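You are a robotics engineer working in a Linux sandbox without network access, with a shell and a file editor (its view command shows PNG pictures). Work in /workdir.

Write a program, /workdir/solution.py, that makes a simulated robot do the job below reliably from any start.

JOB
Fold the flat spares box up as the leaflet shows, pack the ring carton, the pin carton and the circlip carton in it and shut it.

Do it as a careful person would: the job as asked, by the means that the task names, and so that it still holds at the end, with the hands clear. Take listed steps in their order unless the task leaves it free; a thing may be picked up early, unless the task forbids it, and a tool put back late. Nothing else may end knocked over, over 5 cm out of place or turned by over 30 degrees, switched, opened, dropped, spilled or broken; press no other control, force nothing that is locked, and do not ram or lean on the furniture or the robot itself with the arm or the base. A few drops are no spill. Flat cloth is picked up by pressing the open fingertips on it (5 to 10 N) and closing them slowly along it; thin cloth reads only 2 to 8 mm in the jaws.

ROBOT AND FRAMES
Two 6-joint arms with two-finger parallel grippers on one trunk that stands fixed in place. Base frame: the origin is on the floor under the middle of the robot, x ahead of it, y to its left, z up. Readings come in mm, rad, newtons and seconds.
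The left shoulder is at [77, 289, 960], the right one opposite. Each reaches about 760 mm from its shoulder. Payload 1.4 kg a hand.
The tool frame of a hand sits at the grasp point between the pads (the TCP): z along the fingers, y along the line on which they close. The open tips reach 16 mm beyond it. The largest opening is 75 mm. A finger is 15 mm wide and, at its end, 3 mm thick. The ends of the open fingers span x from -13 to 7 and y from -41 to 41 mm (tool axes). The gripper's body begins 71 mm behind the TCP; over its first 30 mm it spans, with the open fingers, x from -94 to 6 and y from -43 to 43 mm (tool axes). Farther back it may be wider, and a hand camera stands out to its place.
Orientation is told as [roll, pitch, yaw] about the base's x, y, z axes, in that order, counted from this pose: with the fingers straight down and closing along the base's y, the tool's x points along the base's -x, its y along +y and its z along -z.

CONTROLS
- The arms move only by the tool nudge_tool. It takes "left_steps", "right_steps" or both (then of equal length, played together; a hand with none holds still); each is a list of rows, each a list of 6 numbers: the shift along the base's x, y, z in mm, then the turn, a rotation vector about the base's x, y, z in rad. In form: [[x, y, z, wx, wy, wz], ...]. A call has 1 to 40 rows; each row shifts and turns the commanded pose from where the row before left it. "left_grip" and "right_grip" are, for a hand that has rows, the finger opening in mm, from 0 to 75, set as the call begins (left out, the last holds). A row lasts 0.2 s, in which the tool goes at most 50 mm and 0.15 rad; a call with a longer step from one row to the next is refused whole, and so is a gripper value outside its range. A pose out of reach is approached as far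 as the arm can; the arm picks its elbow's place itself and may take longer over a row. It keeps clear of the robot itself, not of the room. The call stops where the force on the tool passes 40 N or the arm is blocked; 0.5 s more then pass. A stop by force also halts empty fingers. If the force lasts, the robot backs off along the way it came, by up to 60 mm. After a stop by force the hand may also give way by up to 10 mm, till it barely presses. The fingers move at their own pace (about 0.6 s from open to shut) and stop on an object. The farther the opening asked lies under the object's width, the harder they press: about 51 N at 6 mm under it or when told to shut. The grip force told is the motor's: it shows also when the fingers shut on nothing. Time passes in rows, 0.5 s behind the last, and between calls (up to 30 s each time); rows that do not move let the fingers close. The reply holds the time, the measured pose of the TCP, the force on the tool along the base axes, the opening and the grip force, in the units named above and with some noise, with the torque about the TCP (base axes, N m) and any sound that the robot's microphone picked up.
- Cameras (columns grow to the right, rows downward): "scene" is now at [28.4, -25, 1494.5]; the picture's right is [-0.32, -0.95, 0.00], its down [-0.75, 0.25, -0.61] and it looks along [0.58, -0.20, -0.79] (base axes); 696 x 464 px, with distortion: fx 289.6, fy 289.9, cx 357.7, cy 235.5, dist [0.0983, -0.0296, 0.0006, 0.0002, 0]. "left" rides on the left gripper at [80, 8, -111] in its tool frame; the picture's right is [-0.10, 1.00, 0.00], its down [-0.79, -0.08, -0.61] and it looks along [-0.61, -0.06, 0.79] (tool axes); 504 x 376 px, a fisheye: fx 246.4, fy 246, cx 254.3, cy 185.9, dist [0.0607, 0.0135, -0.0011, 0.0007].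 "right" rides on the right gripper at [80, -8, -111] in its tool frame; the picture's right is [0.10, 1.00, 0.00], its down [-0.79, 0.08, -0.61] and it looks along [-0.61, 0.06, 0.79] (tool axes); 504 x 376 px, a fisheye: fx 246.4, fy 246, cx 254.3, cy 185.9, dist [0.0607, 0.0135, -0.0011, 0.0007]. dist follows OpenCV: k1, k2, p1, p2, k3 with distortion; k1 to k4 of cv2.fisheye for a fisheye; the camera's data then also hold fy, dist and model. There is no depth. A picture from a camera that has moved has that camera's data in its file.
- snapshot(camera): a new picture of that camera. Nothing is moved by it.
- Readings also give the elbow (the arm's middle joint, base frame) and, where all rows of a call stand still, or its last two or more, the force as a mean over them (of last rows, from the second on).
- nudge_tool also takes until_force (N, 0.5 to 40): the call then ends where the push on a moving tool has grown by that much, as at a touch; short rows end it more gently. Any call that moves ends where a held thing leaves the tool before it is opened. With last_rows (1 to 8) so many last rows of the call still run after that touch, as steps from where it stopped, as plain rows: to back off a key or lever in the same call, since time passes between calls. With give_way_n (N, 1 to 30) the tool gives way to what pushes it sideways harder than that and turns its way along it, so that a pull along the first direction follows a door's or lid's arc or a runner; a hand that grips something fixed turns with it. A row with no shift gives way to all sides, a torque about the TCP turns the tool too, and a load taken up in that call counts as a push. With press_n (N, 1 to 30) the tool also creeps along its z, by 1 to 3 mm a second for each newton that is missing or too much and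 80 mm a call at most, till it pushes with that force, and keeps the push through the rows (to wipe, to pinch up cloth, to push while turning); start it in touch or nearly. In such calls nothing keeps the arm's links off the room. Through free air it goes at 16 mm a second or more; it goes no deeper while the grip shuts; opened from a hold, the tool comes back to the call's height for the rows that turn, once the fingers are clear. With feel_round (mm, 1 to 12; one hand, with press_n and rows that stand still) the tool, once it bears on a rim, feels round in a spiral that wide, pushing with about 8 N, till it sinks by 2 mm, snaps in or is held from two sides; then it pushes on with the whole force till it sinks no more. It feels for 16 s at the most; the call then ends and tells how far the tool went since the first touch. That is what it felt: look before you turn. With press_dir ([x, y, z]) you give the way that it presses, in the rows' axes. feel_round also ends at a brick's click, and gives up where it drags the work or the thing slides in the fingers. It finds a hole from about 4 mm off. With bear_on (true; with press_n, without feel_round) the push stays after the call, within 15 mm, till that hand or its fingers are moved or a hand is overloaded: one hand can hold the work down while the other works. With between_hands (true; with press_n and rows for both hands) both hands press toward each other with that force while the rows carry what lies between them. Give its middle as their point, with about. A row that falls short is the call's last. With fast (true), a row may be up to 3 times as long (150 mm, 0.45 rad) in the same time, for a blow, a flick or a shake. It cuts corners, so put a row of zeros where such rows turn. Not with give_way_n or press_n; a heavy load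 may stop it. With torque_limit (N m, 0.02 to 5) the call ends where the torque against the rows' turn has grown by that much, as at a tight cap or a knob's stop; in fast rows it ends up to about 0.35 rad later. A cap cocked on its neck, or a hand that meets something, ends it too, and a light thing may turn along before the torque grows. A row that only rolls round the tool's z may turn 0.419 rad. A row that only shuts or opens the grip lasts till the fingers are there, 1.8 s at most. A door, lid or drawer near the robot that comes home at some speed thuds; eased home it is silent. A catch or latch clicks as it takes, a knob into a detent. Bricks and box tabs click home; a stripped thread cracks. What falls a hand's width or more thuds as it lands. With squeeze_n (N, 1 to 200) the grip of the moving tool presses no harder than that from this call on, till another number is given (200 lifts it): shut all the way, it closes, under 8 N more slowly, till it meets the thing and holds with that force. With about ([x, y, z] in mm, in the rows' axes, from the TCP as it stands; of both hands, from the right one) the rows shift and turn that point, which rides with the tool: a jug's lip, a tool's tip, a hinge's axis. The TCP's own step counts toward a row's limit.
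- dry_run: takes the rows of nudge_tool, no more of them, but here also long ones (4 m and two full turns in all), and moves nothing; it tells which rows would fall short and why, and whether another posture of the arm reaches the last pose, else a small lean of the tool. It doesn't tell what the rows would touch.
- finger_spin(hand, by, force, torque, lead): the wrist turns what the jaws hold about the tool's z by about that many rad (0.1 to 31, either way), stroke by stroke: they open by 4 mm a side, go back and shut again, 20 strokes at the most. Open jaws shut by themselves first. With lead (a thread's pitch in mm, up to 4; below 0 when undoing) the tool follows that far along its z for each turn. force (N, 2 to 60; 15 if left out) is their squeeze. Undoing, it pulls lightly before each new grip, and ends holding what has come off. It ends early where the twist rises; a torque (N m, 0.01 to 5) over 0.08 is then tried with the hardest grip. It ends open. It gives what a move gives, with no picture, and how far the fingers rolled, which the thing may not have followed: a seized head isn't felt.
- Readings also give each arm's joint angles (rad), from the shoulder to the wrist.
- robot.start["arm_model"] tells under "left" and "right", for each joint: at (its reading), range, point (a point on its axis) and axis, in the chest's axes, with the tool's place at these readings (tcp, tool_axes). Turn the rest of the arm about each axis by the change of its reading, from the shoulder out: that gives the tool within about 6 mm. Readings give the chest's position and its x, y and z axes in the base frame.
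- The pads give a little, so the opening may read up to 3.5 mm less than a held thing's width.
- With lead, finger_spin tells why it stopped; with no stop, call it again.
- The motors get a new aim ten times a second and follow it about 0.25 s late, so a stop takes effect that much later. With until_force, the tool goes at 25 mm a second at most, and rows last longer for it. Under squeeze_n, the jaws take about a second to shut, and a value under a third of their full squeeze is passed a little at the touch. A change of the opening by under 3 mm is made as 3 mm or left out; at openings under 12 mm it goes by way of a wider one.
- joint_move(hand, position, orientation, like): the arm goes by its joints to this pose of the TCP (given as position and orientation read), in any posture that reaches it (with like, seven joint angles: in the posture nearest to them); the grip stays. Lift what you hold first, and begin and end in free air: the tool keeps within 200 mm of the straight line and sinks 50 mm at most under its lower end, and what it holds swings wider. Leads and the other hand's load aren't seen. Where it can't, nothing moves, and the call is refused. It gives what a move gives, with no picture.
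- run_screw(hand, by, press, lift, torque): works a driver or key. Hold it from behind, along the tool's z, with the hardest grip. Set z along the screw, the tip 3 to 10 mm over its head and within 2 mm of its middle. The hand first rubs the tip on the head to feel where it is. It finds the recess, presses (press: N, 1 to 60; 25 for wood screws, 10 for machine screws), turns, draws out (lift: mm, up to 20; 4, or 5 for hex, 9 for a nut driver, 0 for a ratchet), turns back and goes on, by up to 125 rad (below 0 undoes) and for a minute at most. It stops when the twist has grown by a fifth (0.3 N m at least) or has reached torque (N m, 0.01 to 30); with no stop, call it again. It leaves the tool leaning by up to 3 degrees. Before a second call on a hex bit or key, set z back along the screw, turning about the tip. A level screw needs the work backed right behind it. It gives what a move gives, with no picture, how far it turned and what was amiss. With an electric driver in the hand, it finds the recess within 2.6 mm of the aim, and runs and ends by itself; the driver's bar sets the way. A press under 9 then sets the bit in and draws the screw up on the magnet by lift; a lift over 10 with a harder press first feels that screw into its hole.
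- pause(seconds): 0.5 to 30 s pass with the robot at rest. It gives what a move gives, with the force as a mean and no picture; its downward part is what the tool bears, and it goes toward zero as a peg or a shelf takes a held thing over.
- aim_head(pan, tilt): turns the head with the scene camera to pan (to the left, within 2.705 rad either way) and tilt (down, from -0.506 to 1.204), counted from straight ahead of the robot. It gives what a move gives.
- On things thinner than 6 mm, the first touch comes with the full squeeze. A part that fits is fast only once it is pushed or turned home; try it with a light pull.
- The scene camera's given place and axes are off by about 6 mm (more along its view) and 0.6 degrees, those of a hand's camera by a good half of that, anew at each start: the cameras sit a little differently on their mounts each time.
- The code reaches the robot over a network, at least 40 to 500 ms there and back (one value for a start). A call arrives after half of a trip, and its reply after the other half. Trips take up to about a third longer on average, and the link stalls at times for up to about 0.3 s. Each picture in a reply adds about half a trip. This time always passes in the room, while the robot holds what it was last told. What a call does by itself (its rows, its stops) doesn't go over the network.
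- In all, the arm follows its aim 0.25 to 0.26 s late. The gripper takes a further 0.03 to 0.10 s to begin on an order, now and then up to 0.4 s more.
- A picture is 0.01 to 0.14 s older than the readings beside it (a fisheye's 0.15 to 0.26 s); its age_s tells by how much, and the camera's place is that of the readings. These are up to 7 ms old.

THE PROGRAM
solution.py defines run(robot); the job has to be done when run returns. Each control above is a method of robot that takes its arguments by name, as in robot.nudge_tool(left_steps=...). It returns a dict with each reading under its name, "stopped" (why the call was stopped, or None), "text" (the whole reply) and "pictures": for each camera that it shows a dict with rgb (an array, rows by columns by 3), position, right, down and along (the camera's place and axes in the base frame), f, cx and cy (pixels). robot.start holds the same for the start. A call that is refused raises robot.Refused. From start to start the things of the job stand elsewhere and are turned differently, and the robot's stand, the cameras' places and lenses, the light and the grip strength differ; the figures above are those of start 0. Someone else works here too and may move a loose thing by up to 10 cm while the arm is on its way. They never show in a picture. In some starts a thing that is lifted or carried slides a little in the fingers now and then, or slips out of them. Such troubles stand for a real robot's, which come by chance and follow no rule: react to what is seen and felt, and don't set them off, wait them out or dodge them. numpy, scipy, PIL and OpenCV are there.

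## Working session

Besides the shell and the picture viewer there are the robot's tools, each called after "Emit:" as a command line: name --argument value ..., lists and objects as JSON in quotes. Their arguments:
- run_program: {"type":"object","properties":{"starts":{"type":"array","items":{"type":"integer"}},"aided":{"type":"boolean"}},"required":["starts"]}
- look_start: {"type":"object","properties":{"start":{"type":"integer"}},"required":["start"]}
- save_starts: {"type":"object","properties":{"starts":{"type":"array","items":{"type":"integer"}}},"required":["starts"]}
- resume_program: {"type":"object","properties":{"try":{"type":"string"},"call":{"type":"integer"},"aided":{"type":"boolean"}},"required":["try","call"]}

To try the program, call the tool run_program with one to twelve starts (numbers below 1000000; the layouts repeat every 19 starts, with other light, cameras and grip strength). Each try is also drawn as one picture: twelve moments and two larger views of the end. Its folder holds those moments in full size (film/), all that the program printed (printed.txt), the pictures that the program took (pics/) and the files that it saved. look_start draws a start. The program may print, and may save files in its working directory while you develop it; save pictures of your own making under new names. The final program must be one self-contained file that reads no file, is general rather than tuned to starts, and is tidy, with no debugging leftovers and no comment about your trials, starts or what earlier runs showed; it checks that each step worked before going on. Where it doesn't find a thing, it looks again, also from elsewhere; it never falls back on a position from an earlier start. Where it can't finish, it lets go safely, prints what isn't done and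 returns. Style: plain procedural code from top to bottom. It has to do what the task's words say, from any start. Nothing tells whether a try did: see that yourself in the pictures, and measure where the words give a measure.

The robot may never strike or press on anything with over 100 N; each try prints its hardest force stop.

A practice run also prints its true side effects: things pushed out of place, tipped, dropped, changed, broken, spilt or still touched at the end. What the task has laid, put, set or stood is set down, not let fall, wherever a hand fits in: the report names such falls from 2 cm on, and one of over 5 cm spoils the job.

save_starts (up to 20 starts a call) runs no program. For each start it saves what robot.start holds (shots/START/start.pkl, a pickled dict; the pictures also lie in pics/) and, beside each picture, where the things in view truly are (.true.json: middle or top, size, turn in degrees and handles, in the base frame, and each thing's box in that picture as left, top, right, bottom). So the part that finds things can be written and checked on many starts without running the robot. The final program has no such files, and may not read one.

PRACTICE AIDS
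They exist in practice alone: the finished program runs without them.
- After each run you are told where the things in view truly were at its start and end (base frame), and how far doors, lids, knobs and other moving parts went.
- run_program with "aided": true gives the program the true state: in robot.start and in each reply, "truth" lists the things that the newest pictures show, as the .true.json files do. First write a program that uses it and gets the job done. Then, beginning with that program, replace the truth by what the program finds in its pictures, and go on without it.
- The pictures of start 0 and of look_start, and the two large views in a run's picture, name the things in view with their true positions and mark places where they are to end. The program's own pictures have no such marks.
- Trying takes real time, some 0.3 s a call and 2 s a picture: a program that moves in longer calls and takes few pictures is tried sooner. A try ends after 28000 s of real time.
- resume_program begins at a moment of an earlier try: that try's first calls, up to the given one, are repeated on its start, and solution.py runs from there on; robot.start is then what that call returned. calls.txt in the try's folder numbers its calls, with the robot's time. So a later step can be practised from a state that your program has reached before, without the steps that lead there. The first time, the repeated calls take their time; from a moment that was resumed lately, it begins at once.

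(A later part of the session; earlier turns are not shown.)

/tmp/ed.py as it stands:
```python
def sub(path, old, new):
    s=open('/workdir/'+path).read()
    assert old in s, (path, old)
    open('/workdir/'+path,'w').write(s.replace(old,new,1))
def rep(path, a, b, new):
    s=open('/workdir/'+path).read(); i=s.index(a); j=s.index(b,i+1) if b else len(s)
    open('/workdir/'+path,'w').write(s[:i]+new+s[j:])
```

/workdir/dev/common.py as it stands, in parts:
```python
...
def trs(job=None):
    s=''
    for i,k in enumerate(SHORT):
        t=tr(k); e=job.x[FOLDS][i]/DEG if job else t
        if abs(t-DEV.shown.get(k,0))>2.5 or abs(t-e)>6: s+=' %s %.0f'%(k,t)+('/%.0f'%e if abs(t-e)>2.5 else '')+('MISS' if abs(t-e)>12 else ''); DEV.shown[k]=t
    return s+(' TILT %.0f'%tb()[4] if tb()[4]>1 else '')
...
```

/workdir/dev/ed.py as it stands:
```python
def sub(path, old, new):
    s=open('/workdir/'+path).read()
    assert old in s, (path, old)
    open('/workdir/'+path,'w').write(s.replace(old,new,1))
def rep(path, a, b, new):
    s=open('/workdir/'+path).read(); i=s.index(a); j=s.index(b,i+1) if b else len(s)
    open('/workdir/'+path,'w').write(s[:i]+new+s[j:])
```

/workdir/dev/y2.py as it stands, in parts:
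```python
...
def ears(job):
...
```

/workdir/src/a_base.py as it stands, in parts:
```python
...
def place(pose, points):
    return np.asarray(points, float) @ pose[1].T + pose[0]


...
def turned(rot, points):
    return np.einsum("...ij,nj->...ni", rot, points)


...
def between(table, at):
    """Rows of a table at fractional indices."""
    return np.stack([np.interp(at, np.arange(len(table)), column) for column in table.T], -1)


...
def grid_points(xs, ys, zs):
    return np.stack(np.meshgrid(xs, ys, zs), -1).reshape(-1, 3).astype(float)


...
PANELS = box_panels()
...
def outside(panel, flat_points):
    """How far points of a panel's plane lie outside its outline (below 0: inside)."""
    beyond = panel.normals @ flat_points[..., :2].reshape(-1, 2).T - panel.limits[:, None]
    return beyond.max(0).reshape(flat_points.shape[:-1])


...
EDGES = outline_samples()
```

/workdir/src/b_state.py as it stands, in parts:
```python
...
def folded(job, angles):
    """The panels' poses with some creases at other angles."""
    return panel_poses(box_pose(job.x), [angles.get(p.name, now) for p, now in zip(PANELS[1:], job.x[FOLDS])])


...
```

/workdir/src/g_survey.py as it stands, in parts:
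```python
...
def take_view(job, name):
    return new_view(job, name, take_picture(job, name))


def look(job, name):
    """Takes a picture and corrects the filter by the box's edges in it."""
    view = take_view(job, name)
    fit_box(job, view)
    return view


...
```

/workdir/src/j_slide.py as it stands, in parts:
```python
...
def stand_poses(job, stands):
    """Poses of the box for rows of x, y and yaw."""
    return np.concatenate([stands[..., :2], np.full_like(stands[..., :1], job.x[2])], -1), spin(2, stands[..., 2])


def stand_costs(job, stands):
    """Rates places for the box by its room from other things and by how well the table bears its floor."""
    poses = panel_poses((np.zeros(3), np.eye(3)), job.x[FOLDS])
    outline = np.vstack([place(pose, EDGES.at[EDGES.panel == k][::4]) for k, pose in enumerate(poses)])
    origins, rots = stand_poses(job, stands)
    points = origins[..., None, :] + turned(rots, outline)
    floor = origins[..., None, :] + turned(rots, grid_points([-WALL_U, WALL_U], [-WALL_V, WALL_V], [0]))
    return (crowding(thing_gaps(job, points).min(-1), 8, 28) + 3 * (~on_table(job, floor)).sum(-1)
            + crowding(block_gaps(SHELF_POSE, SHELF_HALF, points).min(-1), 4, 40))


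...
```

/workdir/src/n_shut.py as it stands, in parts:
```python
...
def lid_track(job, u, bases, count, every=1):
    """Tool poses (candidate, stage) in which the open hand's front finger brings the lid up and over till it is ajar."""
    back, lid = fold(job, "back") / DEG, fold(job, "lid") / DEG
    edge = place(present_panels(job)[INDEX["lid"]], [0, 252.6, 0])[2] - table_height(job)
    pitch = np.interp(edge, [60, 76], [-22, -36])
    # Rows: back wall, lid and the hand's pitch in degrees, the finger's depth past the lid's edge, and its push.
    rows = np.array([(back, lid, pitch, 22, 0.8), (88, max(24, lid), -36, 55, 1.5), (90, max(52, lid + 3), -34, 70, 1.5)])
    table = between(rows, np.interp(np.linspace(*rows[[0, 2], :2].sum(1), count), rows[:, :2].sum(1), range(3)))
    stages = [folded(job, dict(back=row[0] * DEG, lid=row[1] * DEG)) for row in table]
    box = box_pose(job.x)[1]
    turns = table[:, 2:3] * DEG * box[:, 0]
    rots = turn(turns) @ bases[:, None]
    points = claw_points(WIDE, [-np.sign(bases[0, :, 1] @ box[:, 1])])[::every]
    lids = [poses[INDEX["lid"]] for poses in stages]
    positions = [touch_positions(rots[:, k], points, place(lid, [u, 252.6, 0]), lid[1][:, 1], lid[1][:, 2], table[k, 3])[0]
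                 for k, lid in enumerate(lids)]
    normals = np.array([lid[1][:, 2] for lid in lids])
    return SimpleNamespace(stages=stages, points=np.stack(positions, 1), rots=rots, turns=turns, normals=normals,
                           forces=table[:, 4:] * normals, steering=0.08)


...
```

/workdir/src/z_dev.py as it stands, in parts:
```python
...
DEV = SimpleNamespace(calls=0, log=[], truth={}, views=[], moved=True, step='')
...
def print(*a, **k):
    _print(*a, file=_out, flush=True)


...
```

```bash
cd /workdir && grep -n "def outside" -A8 src/*.py && grep -n "def push_along" -A42 src/*.py | cut -d- -f3- && python3 - <<'EOF'
exec(open('/workdir/dev/ed.py').read())
sub('src/j_slide.py','''    outline = np.vstack([place(pose, EDGES.at[EDGES.panel == k][::4]) for k, pose in enumerate(poses)])
    origins, rots = stand_poses(job, stands)
    points = origins[..., None, :] + turned(rots, outline)
''','''    spots = grid_points(np.linspace(-75, 75, 6), np.arange(-160, 250, 25), [0])
    card = np.vstack([place(pose, np.vstack([EDGES.at[EDGES.panel == k][::4], spots[outside(PANELS[k], spots) <= 0]]))
                      for k, pose in enumerate(poses)])
    origins, rots = stand_poses(job, stands)
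    points = origins[..., None, :] + turned(rots, card)
''')
EOF
cat > dev/lidwhy.py <<'EOF'
_pa2=push_along
def push_along(job,plan,track,*a):
    r=_pa2(job,plan,track,*a)
    for n in ('left','right','scene'): take_view(job,n) if n!='scene' else look(job,n)
    print(trs()); print({k:(v['now'] if 'now' in v else None) for k,v in DEV.truth.items()})
    raise RuntimeError('stop')
EOF
grep -n "^def take_view" -A12 src/*.py | cut -d- -f3-;  grep -n "^def look" -A16 src/*.py | cut -d- -f3- | head -60; ./build.py lidwhy 103_start80 595
```

```text
src/a_base.py:258:def outside(panel, flat_points):
src/a_base.py-259-    """How far points of a panel's plane lie outside its outline (below 0: inside)."""
src/a_base.py-260-    beyond = panel.normals @ flat_points[..., :2].reshape(-1, 2).T - panel.limits[:, None]
src/a_base.py-261-    return beyond.max(0).reshape(flat_points.shape[:-1])
src/a_base.py-262-
src/a_base.py-263-
src/a_base.py-264-def panel_distance(panel, pose, points):
src/a_base.py-265-    q = local(pose, points)
src/a_base.py-266-    return np.sqrt(np.maximum(outside(panel, q), 0) ** 2 + q[..., 2] ** 2) - HALF_CARD
src/i_fold.py:25:def push_along(job, plan, track, stride, most, stray):
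    """Pushes a panel along a track, a stride (mm) at a time, and harder (by most N at most) while the finger trails.

    The track has points of the plan's tip, the forces there and the panel's normals. It ends where the finger
    is more than stray off the track. Returns the index reached and the last force.
    """
    fine = np.linspace(0, len(track.points) - 1, 400)
    points = between(track.points, fine)
    length = np.r_[0, np.cumsum(np.linalg.norm(np.diff(points, axis=0), axis=1))]
    at, extra, steer, stalls = 0, 0.0, np.zeros(3), 0
    for _ in range(int(length[-1] / stride) + 8):
        goal = min(np.searchsorted(length, length[at] + stride), len(fine) - 1)
        rows = np.linspace(fine[at], fine[goal], 5)[1:]
        forces = between(track.forces, rows) + extra * between(track.normals, rows) + steer
        rots = turn(between(getattr(track, "turns", 0 * track.points), rows)) @ plan.rot
        through(job, plan.hand, between(track.points, rows), rots, plan.tip, forces, forces)
        here = tip_place(job, plan.hand, plan.tip)
        before, at = at, np.linalg.norm(points - here, axis=1).argmin()
        stalled = length[at] < length[before] + 1
        stalls = stalls + (stalled and (extra >= most or length[at] > length[-1] - 5))
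        if np.linalg.norm(here - points[at]) > stray or length[at] > length[-1] - 1.5 or stalls > 1:
            break
        extra = np.clip(extra + 0.13 * (length[goal] - length[at] - 1) + 0.6 * stalled, -1, most)
        steer = np.clip(steer + track.steering * (points[at] - here), -2, 2)
    return fine[at], forces[-1]


def pad_foot(rots, inward):
    """For open fingers, the outer of which stands on the table: the tool's point at the foot of its pad."""
    sides = -np.sign(rots[:, :, 1] @ inward)
    points = np.einsum("nij,nkj->nki", rots, claw_points(WIDE, [1]) * np.stack([1 + 0 * sides, sides, 1 + 0 * sides], 1)[:, None])
    heights = points[..., 2] - points[..., 2].min(1, keepdims=True)
    rows = np.arange(len(rots))
    pick = np.where(heights <= 2.5, points @ inward, -np.inf).argmax(1)
    return np.einsum("nji,nj->ni", rots, points[rows, pick] - heights[rows, pick, None] * EZ)


def lift_arc(job, lift, spot, shares):
    """The track of an edge's lower corner at shares of a lift, with the stages and the ways out."""
    rises = lift.rise * np.asarray(shares, float)
    angles = fold(job, lift.crease) + rises
    giving = np.minimum(rises / (12 * DEG), 1) + 0.25 * np.maximum(rises / (12 * DEG) - 1, 0) ** 0.7
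    stages = [folded(job, {lift.crease: angle, **{name: fold(job, name) + most * give for name, most in lift.giving.items()}})
src/g_survey.py:3:def take_view(job, name):
    return new_view(job, name, take_picture(job, name))


def look(job, name):
    """Takes a picture and corrects the filter by the box's edges in it."""
    view = take_view(job, name)
    fit_box(job, view)
    return view


def glance(job, hand):
    """Checks the box with a hand's camera, and with the other cameras too if anything is in doubt."""
src/g_survey.py:7:def look(job, name):
    """Takes a picture and corrects the filter by the box's edges in it."""
    view = take_view(job, name)
    fit_box(job, view)
    return view


def glance(job, hand):
    """Checks the box with a hand's camera, and with the other cameras too if anything is in doubt."""
    loosen(job, 1.0, 0.5 * DEG)
    views, trial = [take_view(job, hand)], twin(job)
    fit_box(trial, views[0])
    if crease_spreads(job).max() > 6 * DEG or fit_share(views) < 0.75:
        views, trial = views + [take_view(job, name) for name in (OTHER[hand], "scene")], twin(job)
        read_creases(trial, views)
    if fit_share(views) < 0.65 and fit_share(views[2:]) < 0.85:
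        raise Failed("the box does not look as it should")

src/g_survey.py:46:def look_again(job):
    """With the hands parked, finds where the box is and how it is folded. Returns the head camera's view."""
    loosen(job, 4, 5 * DEG)
    aim_head(job, heading_of(job.x))
    views, trial = [take_view(job, name) for name in ("scene", *HANDS)], twin(job)
    read_creases(trial, views)
    doubt(trial, 1 + np.flatnonzero(crease_spreads(job) > 9 * DEG), 12 * DEG)
    read_creases(trial, views)
    if fit_share(views[:1]) > 0.85:
        job.x, job.cov = trial.x, trial.cov
    else:
        locate_box(job, job.x[:2], 200, job.x[5] + np.arange(-60, 61, 4) * DEG)
        read_creases(job, views)
    return views[0]


def view_pose(job, hand, target, distance, twist=0.0, sideways=0.0):
resume 103_start80 call 595
```

Emit:
resume_program --try "103_start80" --call 595 --aided true

```text
start 80: the program ran to its end; ended at 1435 s after 22 calls; force stops 1, the hardest at 40 N; side effects: kit box roll is still touched; kit box lid is still touched; picture: runs/104_start80/film.png
truly, at the start (base frame, mm): flat spares box middle [372.0, 136.0, 741.0], turned 2.0 degrees; ring carton middle [448.0, -132.0, 749.0], turned 167.0 degrees; flat spares box inside top [372.0, 137.0, 743.0], turned 2.0 degrees; pin carton middle [535.0, -189.0, 750.0], turned -83.0 degrees; circlip carton middle [525.0, -75.0, 749.0], turned -74.0 degrees; flat spares box left side middle [251.0, 132.0, 741.0], turned to 0.0 degrees (shut 90.0, open 0.0); flat spares box front wall middle [375.0, 40.0, 741.0], turned to -0.0 degrees (shut 90.0, open 0.0); flat spares box left front ear middle [255.0, 34.0, 741.0], turned to -0.0 degrees (shut 90.0, open 0.0); flat spares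 box wall top middle [376.0, 13.0, 741.0], turned to -0.0 degrees (shut 90.0, open 0.0); flat spares box left back ear middle [248.0, 227.0, 741.0], turned to 0.0 degrees (shut 90.0, open 0.0); flat spares box back wall middle [369.0, 231.0, 741.0], turned to -0.0 degrees (shut 90.0, open 0.0); flat spares box inner wall middle [377.0, -14.0, 741.0], turned to -0.0 degrees (shut 90.0, open 0.0); flat spares box right side middle [492.0, 140.0, 741.0], turned to 0.0 degrees (shut 90.0, open 0.0); flat spares box right front ear middle [496.0, 42.0, 741.0], turned to -0.0 degrees (shut 90.0, open 0.0); flat spares box right back ear middle [489.0, 235.0, 741.0], turned to 0.0 degrees (shut 90.0, open 0.0); flat spares box lid middle [365.0, 322.0, 741.0], turned to -0.0 degrees (shut 90.0, open 0.0)
truly, at the end (base frame, mm): flat spares box middle [434.0, 49.0, 741.0], turned 20.0 degrees; ring carton middle [384.0, 32.0, 752.0], turned -161.0 degrees; circlip carton middle [455.0, 60.0, 752.0], turned -70.0 degrees; flat spares box lid middle [415.0, 103.0, 839.0], turned to 62.9 degrees (shut 90.0, open 0.0); flat spares box wall top middle [456.0, -14.0, 789.0], turned to 89.3 degrees (shut 90.0, open 0.0); flat spares box front wall middle [458.0, -18.0, 766.0], turned to 90.6 degrees (shut 90.0, open 0.0); flat spares box inner wall middle [455.0, -11.0, 766.0], turned to 89.8 degrees (shut 90.0, open 0.0); flat spares box lid flap middle [434.0, 49.0, 892.0], turned to 59.3 degrees (shut 90.0, open 0.0); flat spares box left side middle [342.0, 17.0, 766.0], turned to 89.2 degrees (shut 90.0, open 0.0); flat spares box back wall middle [406.0, 128.0, 763.0], turned to 61.4 degrees (shut 90.0, open 0.0); flat spares box left lid wing middle [332.0, 56.0, 831.0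], turned to 84.9 degrees (shut 90.0, open 0.0); flat spares box left back ear middle [347.0, 80.0, 766.0], turned to 113.2 degrees (shut 90.0, open 0.0); flat spares box right side middle [525.0, 82.0, 766.0], turned to 89.2 degrees (shut 90.0, open 0.0); leaflet middle [722.0, 171.0, 873.0], turned -91.0 degrees
truly, parts that move: flat spares box left side turns from 90 (shut) to 0 (open) degrees: 0 at the start, 0 to 133.5 on the way, 89.2 at the end; flat spares box front wall turns from 90 (shut) to 0 (open) degrees: -0 at the start, -0 to 104.1 on the way, 90.6 at the end; flat spares box left front ear turns from 90 (shut) to 0 (open) degrees: -0 at the start, -0.2 to 140.9 on the way, 90.5 at the end; flat spares box wall top turns from 90 (shut) to 0 (open) degrees: -0 at the start, -0 to 98.8 on the way, 89.3 at the end; flat spares box left back ear turns from 90 (shut) to 0 (open) degrees: 0 at the start, 0 to 132.8 on the way, 113.2 at the end; flat spares box back wall turns from 90 (shut) to 0 (open) degrees: -0 at the start, -0.4 to 90.5 on the way, 61.4 at the end; flat spares box inner wall turns from 90 (shut) to 0 (open) degrees: -0 at the start, -1.3 to 107.5 on the way, 89.8 at the end; flat spares box right side turns from 90 (shut) to 0 (open) degrees: 0 at the start, 0 to 134.1 on the way, 89.2 at the end
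```

```bash
cd /workdir && ./p "" 400 | tail -20; ls runs/104*/pics | tail -8
```

```text
== 104_start80
--- shut_box at call 595, clock 1400
 595 >> shut flap: l 0.6/1.2 at 30.0 z [-17.  -0. -98.] hold [-50. -69.] [  0.  62. -79.] var 0.0 0s
 597 r 167/193 box 417 56 y31 (+4 -4 -1) s- 89 fe- 90 be- 77/83 s+ 89 fe+ 90 be+ 88 fr 90 rim 79 in 100 bk 13/17 flp 59
 604 l 49/53 box 417 56 y31 (+4 -4 -1) be- 77/83 rim 88/77 in 91/102 lid 26/22 w- 87/91 w+ 90
       pushed 81% 3.9 N  be+ 111 bk 59 lid 64
 be- 112 be+ 114
{'flat spares box': None, 'ring carton': None, 'inside': None, 'pin carton': None, 'circlip carton': None, 'lid': 63.1, 'left front ear': 90.5, 'wall top': 89.3, 'front wall': 90.6, 'inner wall': 89.8, 'right lid wing': 88.0, 'lid flap': 59.3, 'left side': 89.2, 'back wall': 61.0, 'right back ear': 114.1, 'left lid wing': 84.9, 'left back ear': 112.2, 'right side': 89.2, 'leaflet': None}
Traceback (most recent call last):
  File "solution.py", line 2219, in try_move
  File "solution.py", line 3061, in shut_lid
  File "solution.py", line 2997, in bring_lid_over
  File "solution.py", line 3276, in push_along
RuntimeError: stop
--- fail at call 617, clock 1433
667_left.json
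667_left.png
679_left.json
679_left.png
680_right.json
680_right.png
681_scene.json
681_scene.png
```

```bash
cd /workdir && python3 - <<'EOF'
import cv2,numpy as np,glob
d=glob.glob('runs/104_start80/pics')[0]
ims=[cv2.imread(f'{d}/{n}.png') for n in ('679_left','680_right','681_scene')]
a=cv2.resize(ims[0],(705,526)); b=cv2.resize(ims[1],(705,526))
cv2.imwrite('pic.png',np.hstack([a,b]))
EOF
grep -v '^$' runs/103_start80/out.txt | sed -n '/--- fold_ears/,/--- raise_back/p' | sed 's/ box 0 0 y0//'| cut -c1-150; sed -n '/^def square_back_ears/,/^$/p' src/*.py; grep -n "def fold_ears" -B2 -A30 src/k_walls.py
```

```text
--- fold_ears at call 129, clock 314
 129 >> stroke front ear-: r 1.3/1.7 at [-141. -114.] z [ 49.  49. -72.] hold [ 32. -20.] [   0.   -0. -100.] var 0.0 1s
 135 r 85/93 (+396 +106 +14)
       pushed 99% 0.6 N 
 146 r 80/83 46/47 27/30 (+396 +106 +14)
 146 >> slide l at [-100.6  -30.    24. ] from [396. 106.  14.] to [395.  90.  -0.]
 150 l 81/92 (+396 +105 +14)
 158 l 94/98 (+396 +91 -1)
 158 >> stroke front ear+: r 1.9/2.4 at [ 141. -114.] z [  3.  51. -86.] hold [ 0. 20.] [ 17. -10. -98.] var 0.0 4s
 162 r 72/75 (+396 +92 -1)
       pushed 99% 0.7 N 
 175 r 72/86 74/84 101/103 (+396 +91 -1)
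 175 >> stroke back ear-: l 2.1/2.5 at [-141.  114.] z [  3. -69. -72.] hold [  0. -20.] [ 13.  15. -98.] var 0.0 1s
 181 l 123/130 (+396 +91 -1)
       pushed 100% 0.6 N 
 194 l 94/95 70/72 117/121 (+395 +91 -1)
 194 >> stroke back ear+: l 2.4/2.9 at [141. 114.] z [ -5. -69. -72.] hold [-32. -20.] [ 31.  -0. -95.] var 0.0 0s
 200 l 93/102 (+396 +91 -1)
       pushed 100% 0.5 N 
 213 l 86/87 98/117 72/73 (+396 +91 -1)
 213 >> stroke side-: l 0.1/0.9 at [-145.   30.] z [ 23. -24. -94.] hold [ 32. -20.] [-25.  45. -86.] var 0.0 3s
 219 l 76/79 (+396 +91 -1)
       pushed 100% 1.5 N 
 226 l 61/67 82/91 91/100 (+395 +91 -1)
 226 >> stroke side+: l 0.2/0.7 at [145.   0.] z [  0. -47. -88.] hold [-32. -20.] [ 13.  15. -98.] var 0.0 2s
 232 l 64/67 (+396 +91 -1)
       pushed 100% 1.5 N 
 239 l 70/73 60/66 56/66 (+395 +92 -1)
--- raise_front at call 239, clock 604
 239 >> pry inner: r 0.0/1.8 at [ -15. -171.] z [   0.   -0. -100.] hold [0, 0] [  0.   0. 100.] var 0.0 0s
 243 r 85/95 (+395 +91 -1)
 254 r 84/106 124/126 170/171 (+395 +89 -1)
 254 >> lift inner: r 0.1/1.2 at [   0. -171.] z [ 17.   9. -98.] hold [ 0. 40.] [ 19. -65. -74.] var 0.0 1s
 258 r 51/60 (+396 +90 -1)
       pushed 100% 3.2 N 
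 277 r 63/67 73/102 91/100 (+396 +89 -1)
--- lock_front at call 277, clock 695
 277 >> roll inner: r 0.0/0.5 at 0 z [ 13.  -0. -99.] hold [ 0. 40.] [0. 0. 0.] var 0.0 1s
 279 r 62/68 (+397 +89 -1)
       pushed 100% 7.3 N 
   [310] stopped in row 2 (right hand): the held thing left the tool; the commanded pose is now the measured one
 316 r 49/53 (+397 +89 -1)
   [319] heard: click, click
 323 r 34/36 (+397 +89 -1)
--- square_back_ears at call 323, clock 804
 323 >> stroke back ear-: l 0.0/1.2 at [-141.  110.] z [-10. -22. -97.] hold [  0. -20.] [ -6.  31. -95.] var 0.0 1s
 329 l 84/89 (+397 +88 -1)
       pushed 64% 0.9 N 
 336 l 82/90 120/120 100/103 (+397 +90 -1)
 336 >> stroke back ear-: l 0.6/1.5 at [-141.  110.] z [ 12. -32. -94.] hold [  0. -20.] [0. 0. 0.] var 0.5 1s
 338 l 102/125 (+398 +89 -1)
       pushed 58% 0.9 N 
 345 l 111/131 118/121 99/101 (+397 +90 -1)
 345 >> stroke back ear+: l 0.1/1.8 at [141. 110.] z [ 11. -21. -97.] hold [-64. -20.] [  6.  45. -89.] var 0.0 1s
 351 l 112/134 (+397 +89 -1)
       pushed 68% 0.9 N 
 358 l 124/134 81/85 87/96 (+397 +89 -1)
 358 >> stroke back ear+: l 0.5/1.9 at [141. 110.] z [-12. -31. -94.] hold [-32. -20.] [ 31.  -1. -95.] var 0.5 1s
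 364 l 71/77 (+397 +89 -1)
       pushed 98% 1.4 N 
 373 l 68/72 113/115 53/67 (+396 +89 -1)
--- raise_back at call 373, clock 926
def square_back_ears(job):
    for s in TAG:
        for attempt in range(2):
            if fold(job, "back ear" + TAG[s]) < 84 * DEG:
                try_move(job, back_ear_move(job, s), attempt)

55-
56-
57:def fold_ears(job):
58-    for end in ("front", "back"):
59-        for s in TAG:
60-            for attempt in range(6):
61-                if fold(job, end + " ear" + TAG[s]) > 65 * DEG:
62-                    break
63-                try_move(job, ear_move(job, end, s, attempt), attempt)
64-            else:
65-                raise Failed("an ear does not stay folded in")
66-    square_sides(job, 72 * DEG)
67-
68-
69-def square_sides(job, least):
70-    """Pushes the side walls upright if they lean out."""
71-    for s in TAG:
72-        name = "side" + TAG[s]
73-        if fold(job, name) < least:
74-            spots = [(s * 144.6, v) for v in (0, -30, 30)]
75-            try_move(job, stroke_move(name, [{name: fold(job, name)}, {name: 92 * DEG}], [1, 1.5], spots, 11, extra=1), 0)
76-
77-
78-def front_edge_height(job):
79-    return place(present_panels(job)[INDEX["inner"]], [0, -170.6, 0])[2] - job.x[2]
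80-
81-
82-def front_move(job, attempt):
83-    spots = [(u, -170.6) for u in (0, -15, 15)]
84-    if front_edge_height(job) > 3:
85-        return lift_move("front", "inner", spots, 76 - 0.8 * fold(job, "front") / DEG)
86-    if attempt % 4 == 3:
87-        return lift_move("front", "inner", spots, 36)
```

View /workdir/pic.png

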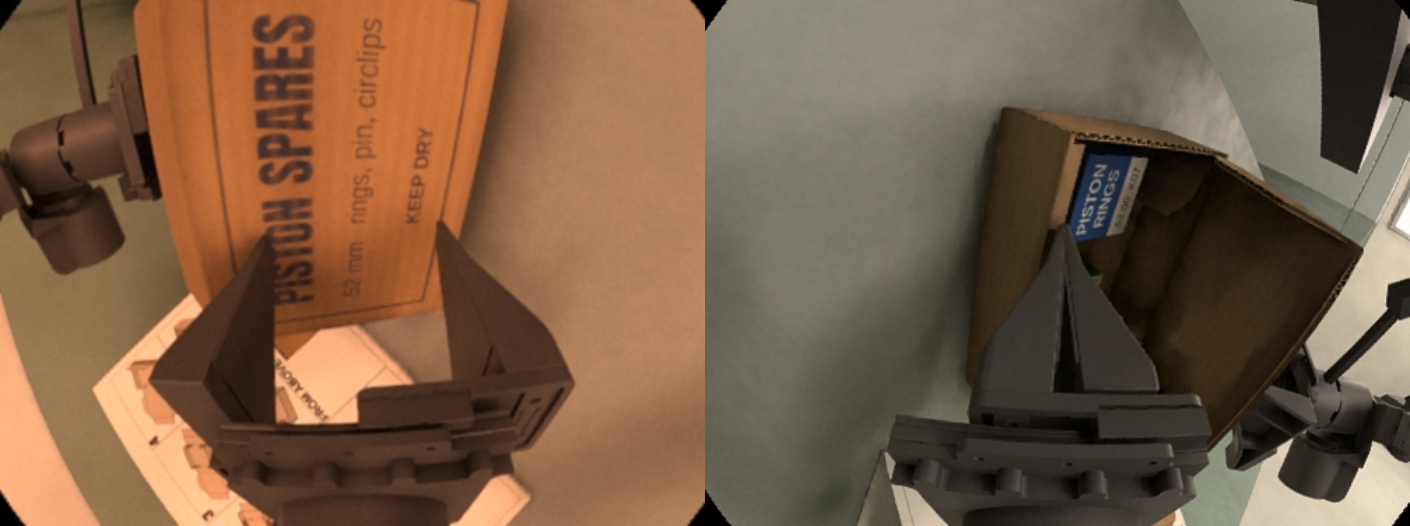

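```bash
cd /workdir && cat src/l_lid.py; grep -n '"wing\|"lid"\|"back' src/a_base.py
```

```text
# ---------------------------------------------------------------- back wall, wings and flap

WING_STANDS = [(425, 45, 32), (430, 110, 45)]
ANY_GRIP = [(slant, up) for slant in (-30, -15, 0, 15, 30) for up in (1, -1)]


def grip_frames(spot, grips):
    """Tool poses in a panel's frame whose fingertips reach over its far edge to spot.

    Each grip is a slant (degrees) and the sign of the tool's y along the panel's normal.
    """
    ways = [(-spin(2, slant * DEG) @ EY, up * EZ) for slant, up in grips]
    rots = np.array([np.column_stack([np.cross(up, way), up, way]) for way, up in ways])
    return np.array([*spot, 0]) - rots @ TIP, rots


def grip_path(stages, name, frames):
    """Tool poses (candidate, stage) that ride with a panel."""
    poses = [stage[INDEX[name]] for stage in stages]
    return np.stack([place(pose, frames[0]) for pose in poses], 1), np.stack([pose[1] @ frames[1] for pose in poses], 1)


def bending_wrench(job, poses, name, spot):
    """Force and moment at a spot of a panel that hold the creases between it and the floor at their angles."""
    point = place(poses[INDEX[name]], [*spot, 0])
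    rows, moments = [], []
    for k in PANELS[INDEX[name]].line:
        panel, rest = PANELS[k], job.x[FOLDS][k - 1]
        axis = poses[k][1] @ panel.axis
        rows.append(np.r_[np.cross(axis, point - place(poses[k], panel.point)), 150 * axis])
        strain = (crease_angle(poses, k) - rest) / max(13 * DEG, 0.9 * rest)
        moments.append(crease_moment(panel.name) * np.clip(strain, -1, 1))
    return np.linalg.lstsq(np.array(rows), moments, rcond=0.02)[0] * [1, 1, 1, 150, 150, 150]


def key_stages(job, keys, count):
    return stroke_stages(job, SimpleNamespace(keys=keys, pushes=np.zeros(len(keys))), count)[0]


def plan_grip(job, move):
    """Each of the move's ways lists crease angles: it is held at the last but one and let go at the last."""
    options = []
    for keys in move.ways:
        stages = key_stages(job, keys[:-1], 7) + [folded(job, keys[-1])]
        stages = stages[:1] + stages + stages[-1:]
        for spot in move.spots:
            frames = grip_frames(spot, move.grips)
            positions, rots = grip_path(stages, move.panel, frames)
            positions[:, [0, -1]] -= move.approach * rots[..., 2][:, [0, -1]]
            wrenches = np.array([bending_wrench(job, poses, move.panel, spot) for poses in stages])
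            wrenches[-2:] = 0
            for hand in HANDS:
                rated = path_costs(job, hand, positions, rots, 3, stages, wrenches, move.touched, FINGER_SIDE != 0)
                options += [SimpleNamespace(hand=hand, cost=rated.costs[i] + 1 + rots[k, :, 2, 2].max(),
                                            balls=rated.balls[i], aimed=rated.aimed[i], rot=rots[k, 0], at=spot,
                                            frame=(frames[0][k:k + 1], frames[1][k:k + 1]), keys=list(keys),
                                            points=positions[k] + rots[k] @ TIP, forces=wrenches[:, :3])
                            for i, k in enumerate(rated.keep)]
    return pair_up(job, options, move.support, stages)


def riding_path(move, plan, stages):
    positions, rots = grip_path(stages, move.panel, plan.frame)
    return positions[0], rots[0]


def turn_gripped(job, move, plan):
    """Shuts the jaws on a panel, turns it, holds it till its creases have set, turns it back and lets go."""
    hand = plan.hand
    stages = key_stages(job, plan.keys[:-1], 30)
    path = riding_path(move, plan, stages)
    wrenches = np.array([bending_wrench(job, poses, move.panel, plan.at) for poses in stages])
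    job.arms[hand].gripping = True
    follow(job, {hand: (path[0][:1], path[1][:1])}, {hand: 0}, rest=8, squeeze_n=45)
    if not 0.7 < job.arms[hand].opening < 7:
        raise Failed(f"the {hand} hand missed the card")
    if follow(job, {hand: path}, pushes={hand: wrenches}) or job.arms[hand].opening < 0.7:
        raise Failed(f"the {hand} hand lost the card")
    for name, (angle, spread) in move.resting.items():
        expect(job, name, angle * DEG, spread * DEG)
    wait(job, 3)
    path = riding_path(move, plan, key_stages(job, plan.keys[-2:], 12))
    follow(job, {hand: path}, pushes={hand: np.linspace(0.8, 0, 12)[:, None] * wrenches[-1]})
    open_jaws(job, hand, 26)
    position, rot = tool_pose(job, hand)
    slide(job, hand, (position - (move.approach + 5) * rot[:, 2], rot), 12)
    glance(job, hand)


def grip_and_turn(job, move, plan):
    hand = plan.hand
    take_hold(job, plan)
    position, rot = (a[0] for a in riding_path(move, plan, [present_panels(job)]))
    travel(job, hand, (position - move.approach * rot[:, 2], rot), 45)
    glance(job, hand)
    plan.keys[0] = {name: fold(job, name) for name in plan.keys[0]}
    pose = tuple(a[0] for a in riding_path(move, plan, [present_panels(job)]))
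    slide(job, hand, pose, 10)
    settle(job, hand, pose)
    turn_gripped(job, move, plan)


def scoop_path(job, move, plan):
    """Tool positions by which the lower finger gets under the raised lid and lifts it into the jaws."""
    stages = key_stages(job, [{name: fold(job, name) for name in plan.keys[0]}, plan.keys[0]], 12)
    edge = np.array([place(poses[INDEX["flap"]], [plan.at[0], 292, 0]) for poses in stages])
    end, rot = (a[0] for a in riding_path(move, plan, stages[-1:]))
    normal, steps = stages[-1][INDEX["lid"]][1][:, 2], np.arange(12)
    return (end + edge - edge[-1] + np.outer(np.interp(steps, [0, 2, 8, 11], [8, 22, 22, 0]), normal)
            - np.outer(np.interp(steps, [0, 3, 9], [34, 34, 0]), rot[:, 2])), rot, normal


def scoop_and_turn(job, move, plan):
    hand = plan.hand
    take_hold(job, plan)
    path, rot, normal = scoop_path(job, move, plan)
    travel(job, hand, (path[0] - 40 * rot[:, 2], rot), 48)
    glance(job, hand)
    path, rot, normal = scoop_path(job, move, plan)
    slide(job, hand, (path[0], rot), 12)
    through(job, hand, path[1:10], rot, np.zeros(3), np.outer(np.minimum(np.arange(9) / 3, 1), 0.9 * normal))
    turn_gripped(job, move, plan)


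def angles_of(names, *rows):
    return [{name: angle * DEG for name, angle in zip(names, row)} for row in rows]


def lid_edge_move(job):
    return lift_move("lid", "flap", [(u, 292) for u in (0, -40, 40)], 40, {"back": 7 * DEG, "flap": 4 * DEG}, 45)


def back_move(job):
    ways = [angles_of(("back", "lid"), (max(10, fold(job, "back") / DEG), 42), (50, 32), (88, lid), (51, lid))
            for lid in (12, 4)]
    return SimpleNamespace(planner=plan_grip, player=scoop_and_turn, liked=FLAT_STANDS, fair=4.0, support="floor",
                           panel="lid", ways=ways, spots=[(u, 234) for u in (-40, 0, 40)], grips=ANY_GRIP,
                           touched=["lid", "flap"], approach=20, resting={"back": (44, 12), "lid": (17, 12)})


def raise_back(job):
    for attempt in range(8):
        if fold(job, "back") > 33 * DEG:
            return
        low = place(present_panels(job)[INDEX["flap"]], [0, 292, 0])[2] < job.x[2] + 32
        try_move(job, lid_edge_move(job) if low else back_move(job), max(attempt - 1, 0))
    raise Failed("the back wall does not come up")


def hinge_move(job):
    """Bends the crease between the back wall and the lid, so that the wings stand high enough to be gripped."""
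    back, lid = fold(job, "back") / DEG, fold(job, "lid") / DEG
    ways = [angles_of(("back", "lid"), (back, lid), (held, 60), (held, 36)) for held in (max(back, 44), 38)]
    return SimpleNamespace(planner=plan_grip, player=grip_and_turn, liked=FLAT_STANDS, fair=4.0, support="floor",
                           panel="lid", ways=ways, spots=[(u, 234) for u in (-40, 0, 40)], grips=ANY_GRIP,
                           touched=["lid", "flap"], approach=72, resting={"back": (42, 10), "lid": (32, 10)})


def wing_move(job, s):
    name = "wing" + TAG[s]
    back, now = fold(job, "back") / DEG, fold(job, name) / DEG
    ways = [angles_of(("back", name), (back, now), (back + more, now + 40), (back + more, 157), (back + more, 91))
            for more in (0, -15, 15)]
    resting = {name: (89, 3), "back": (back, 12), "lid": (fold(job, "lid") / DEG, 6), "flap": (-8, 7)}
    return SimpleNamespace(planner=plan_grip, player=grip_and_turn, liked=WING_STANDS, fair=3.5, support="front",
                           panel=name, ways=ways, spots=[(s * 122, 220)], grips=[(-s * a, -s) for a in (0, 10, 20, 30)],
                           touched=[name, "lid", "~flap"], approach=45, resting=resting)


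def flap_move(job):
    names = ("back", "lid", "flap")
    ways = [angles_of(names, [fold(job, name) / DEG for name in names], (back, 14, 102), (back, 14, 60))
            for back in (25, 15)]
    return SimpleNamespace(planner=plan_grip, player=grip_and_turn, liked=WING_STANDS + FLAT_STANDS, fair=4.0,
                           support="front", panel="flap", ways=ways, spots=[(u, 272) for u in (-20, 0, 20)],
                           grips=ANY_GRIP, touched=["flap"], approach=45,
                           resting={"flap": (57, 4), "back": (20, 14), "lid": (13, 7)})


def fold_wings(job):
    for s in TAG:
        for attempt in range(5):
            if fold(job, "wing" + TAG[s]) > (81 if attempt < 3 else 76) * DEG:
                break
            if s < 0 and attempt % 2 == 0 and fold(job, "back") + fold(job, "lid") < 66 * DEG:
                try_move(job, hinge_move(job), attempt // 2)
            try_move(job, wing_move(job, s), attempt)
        else:
            raise Failed("a wing of the lid does not stay folded in")
    for attempt in range(5):
        if fold(job, "flap") > 43 * DEG:
            return
        try_move(job, flap_move(job), attempt)
    raise Failed("the lid's flap does not stay folded in")


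214:                   ("back ear" + tag, "side" + tag, (0, 68.3), (0, 1), [(s * u, v) for u, v in back])]
218:               ("back", "floor", (0, 71.5), (0, 1), mirrored([(96, 71.5), (96, 119.6)])),
219:               ("lid", "back", (0, 119.6), (0, 1), mirrored([(92, 119.6), (92, 252.6)])),
220:               ("flap", "lid", (0, 252.6), (0, 1), mirrored([(86, 252.6), (75.5, 292)]))]
223:        panels.append(("wing" + tag, "lid", (s * 92, 0), (s, 0), [(s * u, v) for u, v in wing]))
```

```bash
cd /workdir && for d in runs/095_* runs/097_*; do echo -n "$(basename $d): "; python3 - $d <<'EOF'
import re,sys
cur={}; out=[]; step=''; n=0
for l in open(sys.argv[1]+'/out.txt'):
    for k,v in re.findall(r' (bk|lid|be-|be\+) (-?\d+)',l):
        if '>>' not in l: cur[k]=int(v)
    if l.startswith('--- '):
        step=l.split()[1]
        if step in('fold_wings','shut_box'): out.append('%s bk%s lid%s be%s,%s'%(step[:4],cur.get('bk'),cur.get('lid'),cur.get('be-'),cur.get('be+')))
    if step=='shut_box' and 'pushed' in l and n<1:
        n+=1; out.append('-> %s bk%s lid%s'%(' '.join(l.split()[1:3]),cur.get('bk'),cur.get('lid')))
print(' | '.join(out))
EOF
done; for d in runs/103_*; do echo -n "$(basename $d) "; sed -n '/--- shut_box/,$p' $d/out.txt | grep pushed | head -1; done
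```

```text
095_start38: fold bk44 lid10 be91,92 | shut bk14 lid14 be91,92 | -> 100% 0.9 bk90 lid50
095_start40: fold bk43 lid13 be92,94 | shut bk13 lid15 be92,94 | -> 100% 1.8 bk91 lid51
095_start42: fold bk44 lid12 be92,90
095_start44: fold bk44 lid11 be92,92 | shut bk14 lid14 be92,92 | -> 99% 1.8 bk91 lid49
095_start48: fold bk44 lid11 be92,90 | shut bk16 lid11 be92,90 | -> 99% 1.9 bk90 lid50
095_start49: fold bk44 lid11 be92,92 | shut bk16 lid11 be92,92 | -> 99% 1.0 bk91 lid49
095_start50: fold bk44 lid15 be88,100 | shut bk15 lid15 be88,100 | -> 99% 1.5 bk90 lid49
095_start53: fold bk44 lid11 be90,90 | shut bk14 lid14 be90,90 | -> 99% 0.9 bk90 lid50
095_start54: fold bk43 lid11 be92,91 | shut bk13 lid14 be92,91 | -> 100% 2.2 bk90 lid52
095_start56: fold bk43 lid13 be91,92 | shut bk13 lid13 be91,92 | -> 99% 1.9 bk90 lid49
097_start58: fold bk44 lid12 be86,93 | shut bk20 lid22 be86,93 | -> 100% 1.2 bk83 lid61
097_start60: fold bk44 lid11 be91,92 | shut bk21 lid22 be91,92 | -> 99% 1.4 bk86 lid58
097_start62: fold bk44 lid11 be88,90 | shut bk18 lid22 be88,90 | -> 99% 1.4 bk82 lid62
097_start64: fold bk44 lid11 be92,90 | shut bk19 lid21 be92,90 | -> 99% 1.2 bk87 lid55
097_start65: fold bk44 lid10 be93,90 | shut bk18 lid20 be93,90 | -> 100% 1.3 bk85 lid58
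097_start66: fold bk44 lid10 be89,91 | shut bk22 lid19 be89,91 | -> 99% 1.0 bk87 lid56
097_start67: fold bk44 lid11 be89,93
097_start70: fold bk42 lid14 be89,93 | shut bk16 lid21 be89,93 | -> 100% 1.0 bk88 lid56
097_start71: 
097_start74: fold bk43 lid10 be89,90 | shut bk18 lid22 be89,90 | -> 99% 0.8 bk84 lid61
103_start75        pushed 99% 2.7 N 
103_start76        pushed 100% 1.5 N 
103_start77        pushed 99% 3.3 N 
103_start78        pushed 100% 1.3 N 
103_start79 103_start80        pushed 82% 4.0 N 
103_start81 103_start82        pushed 100% 4.0 N 
103_start83        pushed 99% 1.2 N 
103_start84        pushed 100% 3.4 N 
103_start85        pushed 99% 0.9 N 
103_start86        pushed 100% 1.8 N 
```

```bash
cd /workdir && cat dev/trace.py; python3 dev/trace.py 104_start80 604 615 left bk lid be- be+; grep -n "shut_box" -A4 runs/097_start62/out.txt | cut -c1-100; grep -n "shut_box" -A4 runs/095_start53/out.txt | cut -c1-100; sed -n 222,223p src/a_base.py; grep -n "wing = \|back = " src/a_base.py; grep -n "^def touch_positions" -A16 src/*.py | cut -d- -f3-;  grep -n "^def claw_points" -A10 src/*.py | cut -d- -f3-
```

```text
"""trace.py RUN FIRST LAST HAND: the lowest points of both fingers in the box frame after each call"""
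exec(open('/workdir/dev/offline.py').read())
log,V=views_of(sys.argv[1]); a,b,hand=int(sys.argv[2]),int(sys.argv[3]),sys.argv[4]
def state_at(c):
    later=[v for v in V if v.call>c]; return later[0].job if later else V[-1].job
for c,name,kw,r in log:
    if not a<=c<=b or name=='snapshot': continue
    job=state_at(c); B=box_pose(job.x); q=solve_joints(hand,*told_tool(r,hand))[0]
    p,R=true_chain(job,hand,q,0.)[:2]; w=r[hand+'_grip_width']; s=''
    for side in (1,-1):
        pts=local(B,place((p,R),claw_points(w,[side]))); s+=' %s'%pts[pts[:,2].argmin()]
        if w<5: break
    t={SHORT[TRUE_NAMES.index(x['name'][16:])]:round(x['now']) for x in r.get('truth',[]) or [] if x['name'][16:] in TRUE_NAMES and abs(x.get('now',0))>1.5}
    t={k:v for k,v in t.items() if len(sys.argv)<6 or k in sys.argv[5].split(',')}
    print(c,len(kw.get(hand+'_steps',[])),s,'w%.0f'%w,'F',(B[1].T@r[hand+'_wrist_force']).round(),t,'z0 %.1f'%job.x[2],(r['stopped'] or '')[:20])
605 5  [  7.5 281.3  22.7] [  7.3 218.8  68.5] w75 F [0. 1. 2.] {} z0 740.9 
606 4  [  1.5 254.6  50.9] [  1.6 192.2  96.8] w75 F [ 5.  1. -3.] {} z0 740.9 
607 4  [  0.6 229.5  67.4] [  0.2 166.8 113.1] w75 F [ 1.  1. -4.] {'bk': 16} z0 740.9 
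608 4  [ 10.2 209.6  77.1] [ 10.4 146.3 121.8] w75 F [-6.  3.  0.] {'bk': 18} z0 740.9 
609 4  [ 25.9 191.4  82.3] [ 26.2 128.4 126.8] w75 F [-5.  4.  1.] {'bk': 20} z0 740.9 
610 4  [ 35.3 160.   86.4] [ 34.3  97.7 132.5] w75 F [-6.  5.  0.] {'bk': 23} z0 740.9 
611 4  [ 35.4 125.9  84.1] [ 34.6  63.8 130.5] w75 F [-5.  5.  1.] {'bk': 48} z0 740.9 
612 4  [ 39.8 103.4  79.8] [ 40.3  41.9 126.5] w75 F [-3. 11.  9.] {'bk': 55} z0 740.9 
613 4  [49.9 86.4 76.6] [ 49.9  26.2 124.9] w75 F [-0. 15. 13.] {'bk': 57} z0 740.9 
614 4  [49.8 80.6 74.7] [ 50.5  20.8 124. ] w75 F [ 1. 16. 17.] {'bk': 59} z0 740.9 
123:--- shut_box at call 592, clock 1231
124- 592 >> slide r at [-50. -68.  24.] from [421.  52.  31.] to [410.   0.  38.]
125- 594 r 117/123 box 418 48 y30 (+3 +4 +1)
126- 602 r 114/119 box 406 -1 y37 (+5 +4 +1)
127- 602 >> slide r at [-50. -68.  24.] from [411.   3.  38.] to [440. -15.  30.]
143:--- shut_box at call 645, clock 1342
144- 645 >> slide r at [-50. -68.  24.] from [426.   8.  31.] to [410.  45.   0.]
145- 647 r 120/127 box 425 5 y30 (-1 +3 +1)
146- 655 r 105/116 box 410 44 y-1 (+1 +3 +1)
147- 655 >> shut flap: l 0.0/0.7 at 0.0 z [   0.   -0. -100.] hold [-50. -69.] [  0.  62. -79.] var 
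    for s, tag in ((-1, "-"), (1, "+")):
        panels.append(("wing" + tag, "lid", (s * 92, 0), (s, 0), [(s * u, v) for u, v in wing]))
211:        back = [(99.8, 68.3), (142.4, 68.3), (142.4, 105), (132.2, 124), (99.8, 124)]
221:    wing = [(92, 127), (104, 130.5), (112, 138.3), (122, 152.3), (131.4, 171), (131.4, 231), (92, 245)]
src/i_fold.py:161:def touch_positions(rots, points, edge_point, outward, push, depth):
    """Tool positions at which the finger (its points) reaches depth past a panel's edge and just touches it,
    and how far from its end it touches."""
    along = np.cross(outward, push)
    axis = rots[..., 2] - (rots[..., 2] @ along)[:, None] * along
    inward = np.where((axis @ push < 0)[:, None], unit(axis), -outward)
    sideways = np.cross(along, -inward)
    cloud = turned(rots, points)
    deep, lead = np.einsum("cnj,cj->cn", cloud, inward), np.einsum("cnj,cj->cn", cloud, sideways)
    deepest = deep.max(1)
    counted = deep > deepest[:, None] - depth
    lead = np.where(counted, lead, -np.inf)
    near = np.exp((lead - lead.max(1, keepdims=True)) / 0.7)
    middle = (near * (cloud @ along)).sum(1) / near.sum(1)
    short = deepest - (near * deep).sum(1) / near.sum(1)
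    return (edge_point + inward * (depth - deepest)[:, None] - sideways * (lead.max(1) + HALF_CARD)[:, None]
            - along * middle[:, None]), short

    """Points along the edges of the fingers' ends."""
    z = np.r_[np.arange(16, 6, -0.5), np.arange(6, -26, -1.5)]
    back, front, thick = (np.interp(-z, -FINGER[:, 0], FINGER[:, k]) for k in (1, 2, 3))
    edges = [np.stack([x, y, z], 1) for x in (back, front) for y in (0 * thick, thick)]
    edges += [np.array([[x, y, 16] for x in np.linspace(-5, 6, 12) for y in (0, 1.25, 2.5)])]
    return np.vstack([(np.vstack(edges) + [0, opening / 2, 0]) * [1, side, 1] for side in sides])


def lowest_point(rot, opening=0.0):
    """The tool's point that is lowest at each of these rotations."""
```

```bash
cd /workdir && python3 - <<'EOF'
exec(open('/workdir/dev/ed.py').read())
rep('src/n_shut.py','''    rows = np.array([(back, lid, pitch, 22, 0.8)''','''    stages = [folded(job, dict(back=row[0]''','''    # The finger goes low early: from higher up it would bend the lid first, and the wings would jam on the back ears.
    rows = np.array([(back, lid, pitch, 22, 0.8), (max(45, back + 5), max(24, lid), -36, 75, 1.5),
                     (88, max(24, lid), -36, 80, 2.2), (90, max(52, lid + 3), -34, 70, 1.6)])
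    table = between(rows, np.interp(np.linspace(*rows[[0, 3], :2].sum(1), count), rows[:, :2].sum(1), range(4)))
''')
EOF
./build.py all 103_start80 595
```

```text
resume 103_start80 call 595
```

Emit:
resume_program --try "103_start80" --call 595 --aided true

```text
start 80: the program ran to its end; ended at 1516 s after 59 calls; force stops 0; side effects: none; picture: runs/105_start80/film.png
truly, at the start (base frame, mm): flat spares box middle [372.0, 136.0, 741.0], turned 2.0 degrees; ring carton middle [448.0, -132.0, 749.0], turned 167.0 degrees; flat spares box inside top [372.0, 137.0, 743.0], turned 2.0 degrees; pin carton middle [535.0, -189.0, 750.0], turned -83.0 degrees; circlip carton middle [525.0, -75.0, 749.0], turned -74.0 degrees; flat spares box left side middle [251.0, 132.0, 741.0], turned to 0.0 degrees (shut 90.0, open 0.0); flat spares box front wall middle [375.0, 40.0, 741.0], turned to -0.0 degrees (shut 90.0, open 0.0); flat spares box left front ear middle [255.0, 34.0, 741.0], turned to -0.0 degrees (shut 90.0, open 0.0); flat spares box wall top middle [376.0, 13.0, 741.0], turned to -0.0 degrees (shut 90.0, open 0.0); flat spares box left back ear middle [248.0, 227.0, 741.0], turned to 0.0 degrees (shut 90.0, open 0.0); flat spares box back wall middle [369.0, 231.0, 741.0], turned to -0.0 degrees (shut 90.0, open 0.0); flat spares box inner wall middle [377.0, -14.0, 741.0], turned to -0.0 degrees (shut 90.0, open 0.0); flat spares box right side middle [492.0, 140.0, 741.0], turned to 0.0 degrees (shut 90.0, open 0.0); flat spares box right front ear middle [496.0, 42.0, 741.0], turned to -0.0 degrees (shut 90.0, open 0.0); flat spares box right back ear middle [489.0, 235.0, 741.0], turned to 0.0 degrees (shut 90.0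, open 0.0); flat spares box lid middle [365.0, 322.0, 741.0], turned to -0.0 degrees (shut 90.0, open 0.0)
truly, at the end (base frame, mm): flat spares box middle [422.0, -15.0, 741.0], turned 0.0 degrees; ring carton middle [369.0, -18.0, 752.0], turned -179.0 degrees; flat spares box inside top [422.0, -13.0, 743.0], turned 0.0 degrees; pin carton middle [486.0, -13.0, 753.0], turned -89.0 degrees; circlip carton middle [446.0, -13.0, 752.0], turned -89.0 degrees; flat spares box lid flap middle [421.0, 123.0, 910.0], turned to 59.2 degrees (shut 90.0, open 0.0); flat spares box left lid wing middle [328.0, 100.0, 840.0], turned to 84.7 degrees (shut 90.0, open 0.0); flat spares box lid middle [421.0, 117.0, 832.0], turned to 38.7 degrees (shut 90.0, open 0.0); flat spares box wall top middle [423.0, -83.0, 790.0], turned to 79.4 degrees (shut 90.0, open 0.0); flat spares box right lid wing middle [515.0, 101.0, 840.0], turned to 84.8 degrees (shut 90.0, open 0.0); flat spares box front wall middle [423.0, -87.0, 766.0], turned to 89.5 degrees (shut 90.0, open 0.0); flat spares box inner wall middle [423.0, -80.0, 767.0], turned to 99.6 degrees (shut 90.0, open 0.0); flat spares box left back ear middle [352.0, 56.0, 766.0], turned to 83.5 degrees (shut 90.0, open 0.0); flat spares box back wall middle [422.0, 77.0, 755.0], turned to 33.9 degrees (shut 90.0, open 0.0)
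truly, parts that move: flat spares box left side turns from 90 (shut) to 0 (open) degrees: 0 at the start, 0 to 88.8 on the way, 88.7 at the end; flat spares box front wall turns from 90 (shut) to 0 (open) degrees: -0 at the start, -0 to 90.6 on the way, 89.5 at the end; flat spares box left front ear turns from 90 (shut) to 0 (open) degrees: -0 at the start, -0 to 90.9 on the way, 89.6 at the end; flat spares box wall top turns from 90 (shut) to 0 (open) degrees: -0 at the start, -0 to 79.6 on the way, 79.4 at the end; flat spares box left back ear turns from 90 (shut) to 0 (open) degrees: 0 at the start, 0 to 127.6 on the way, 83.5 at the end; flat spares box back wall turns from 90 (shut) to 0 (open) degrees: -0 at the start, -0 to 77.9 on the way, 33.9 at the end; flat spares box inner wall turns from 90 (shut) to 0 (open) degrees: -0 at the start, -0 to 100.9 on the way, 99.6 at the end; flat spares box right side turns from 90 (shut) to 0 (open) degrees: 0 at the start, 0 to 88.8 on the way, 88.7 at the end
```

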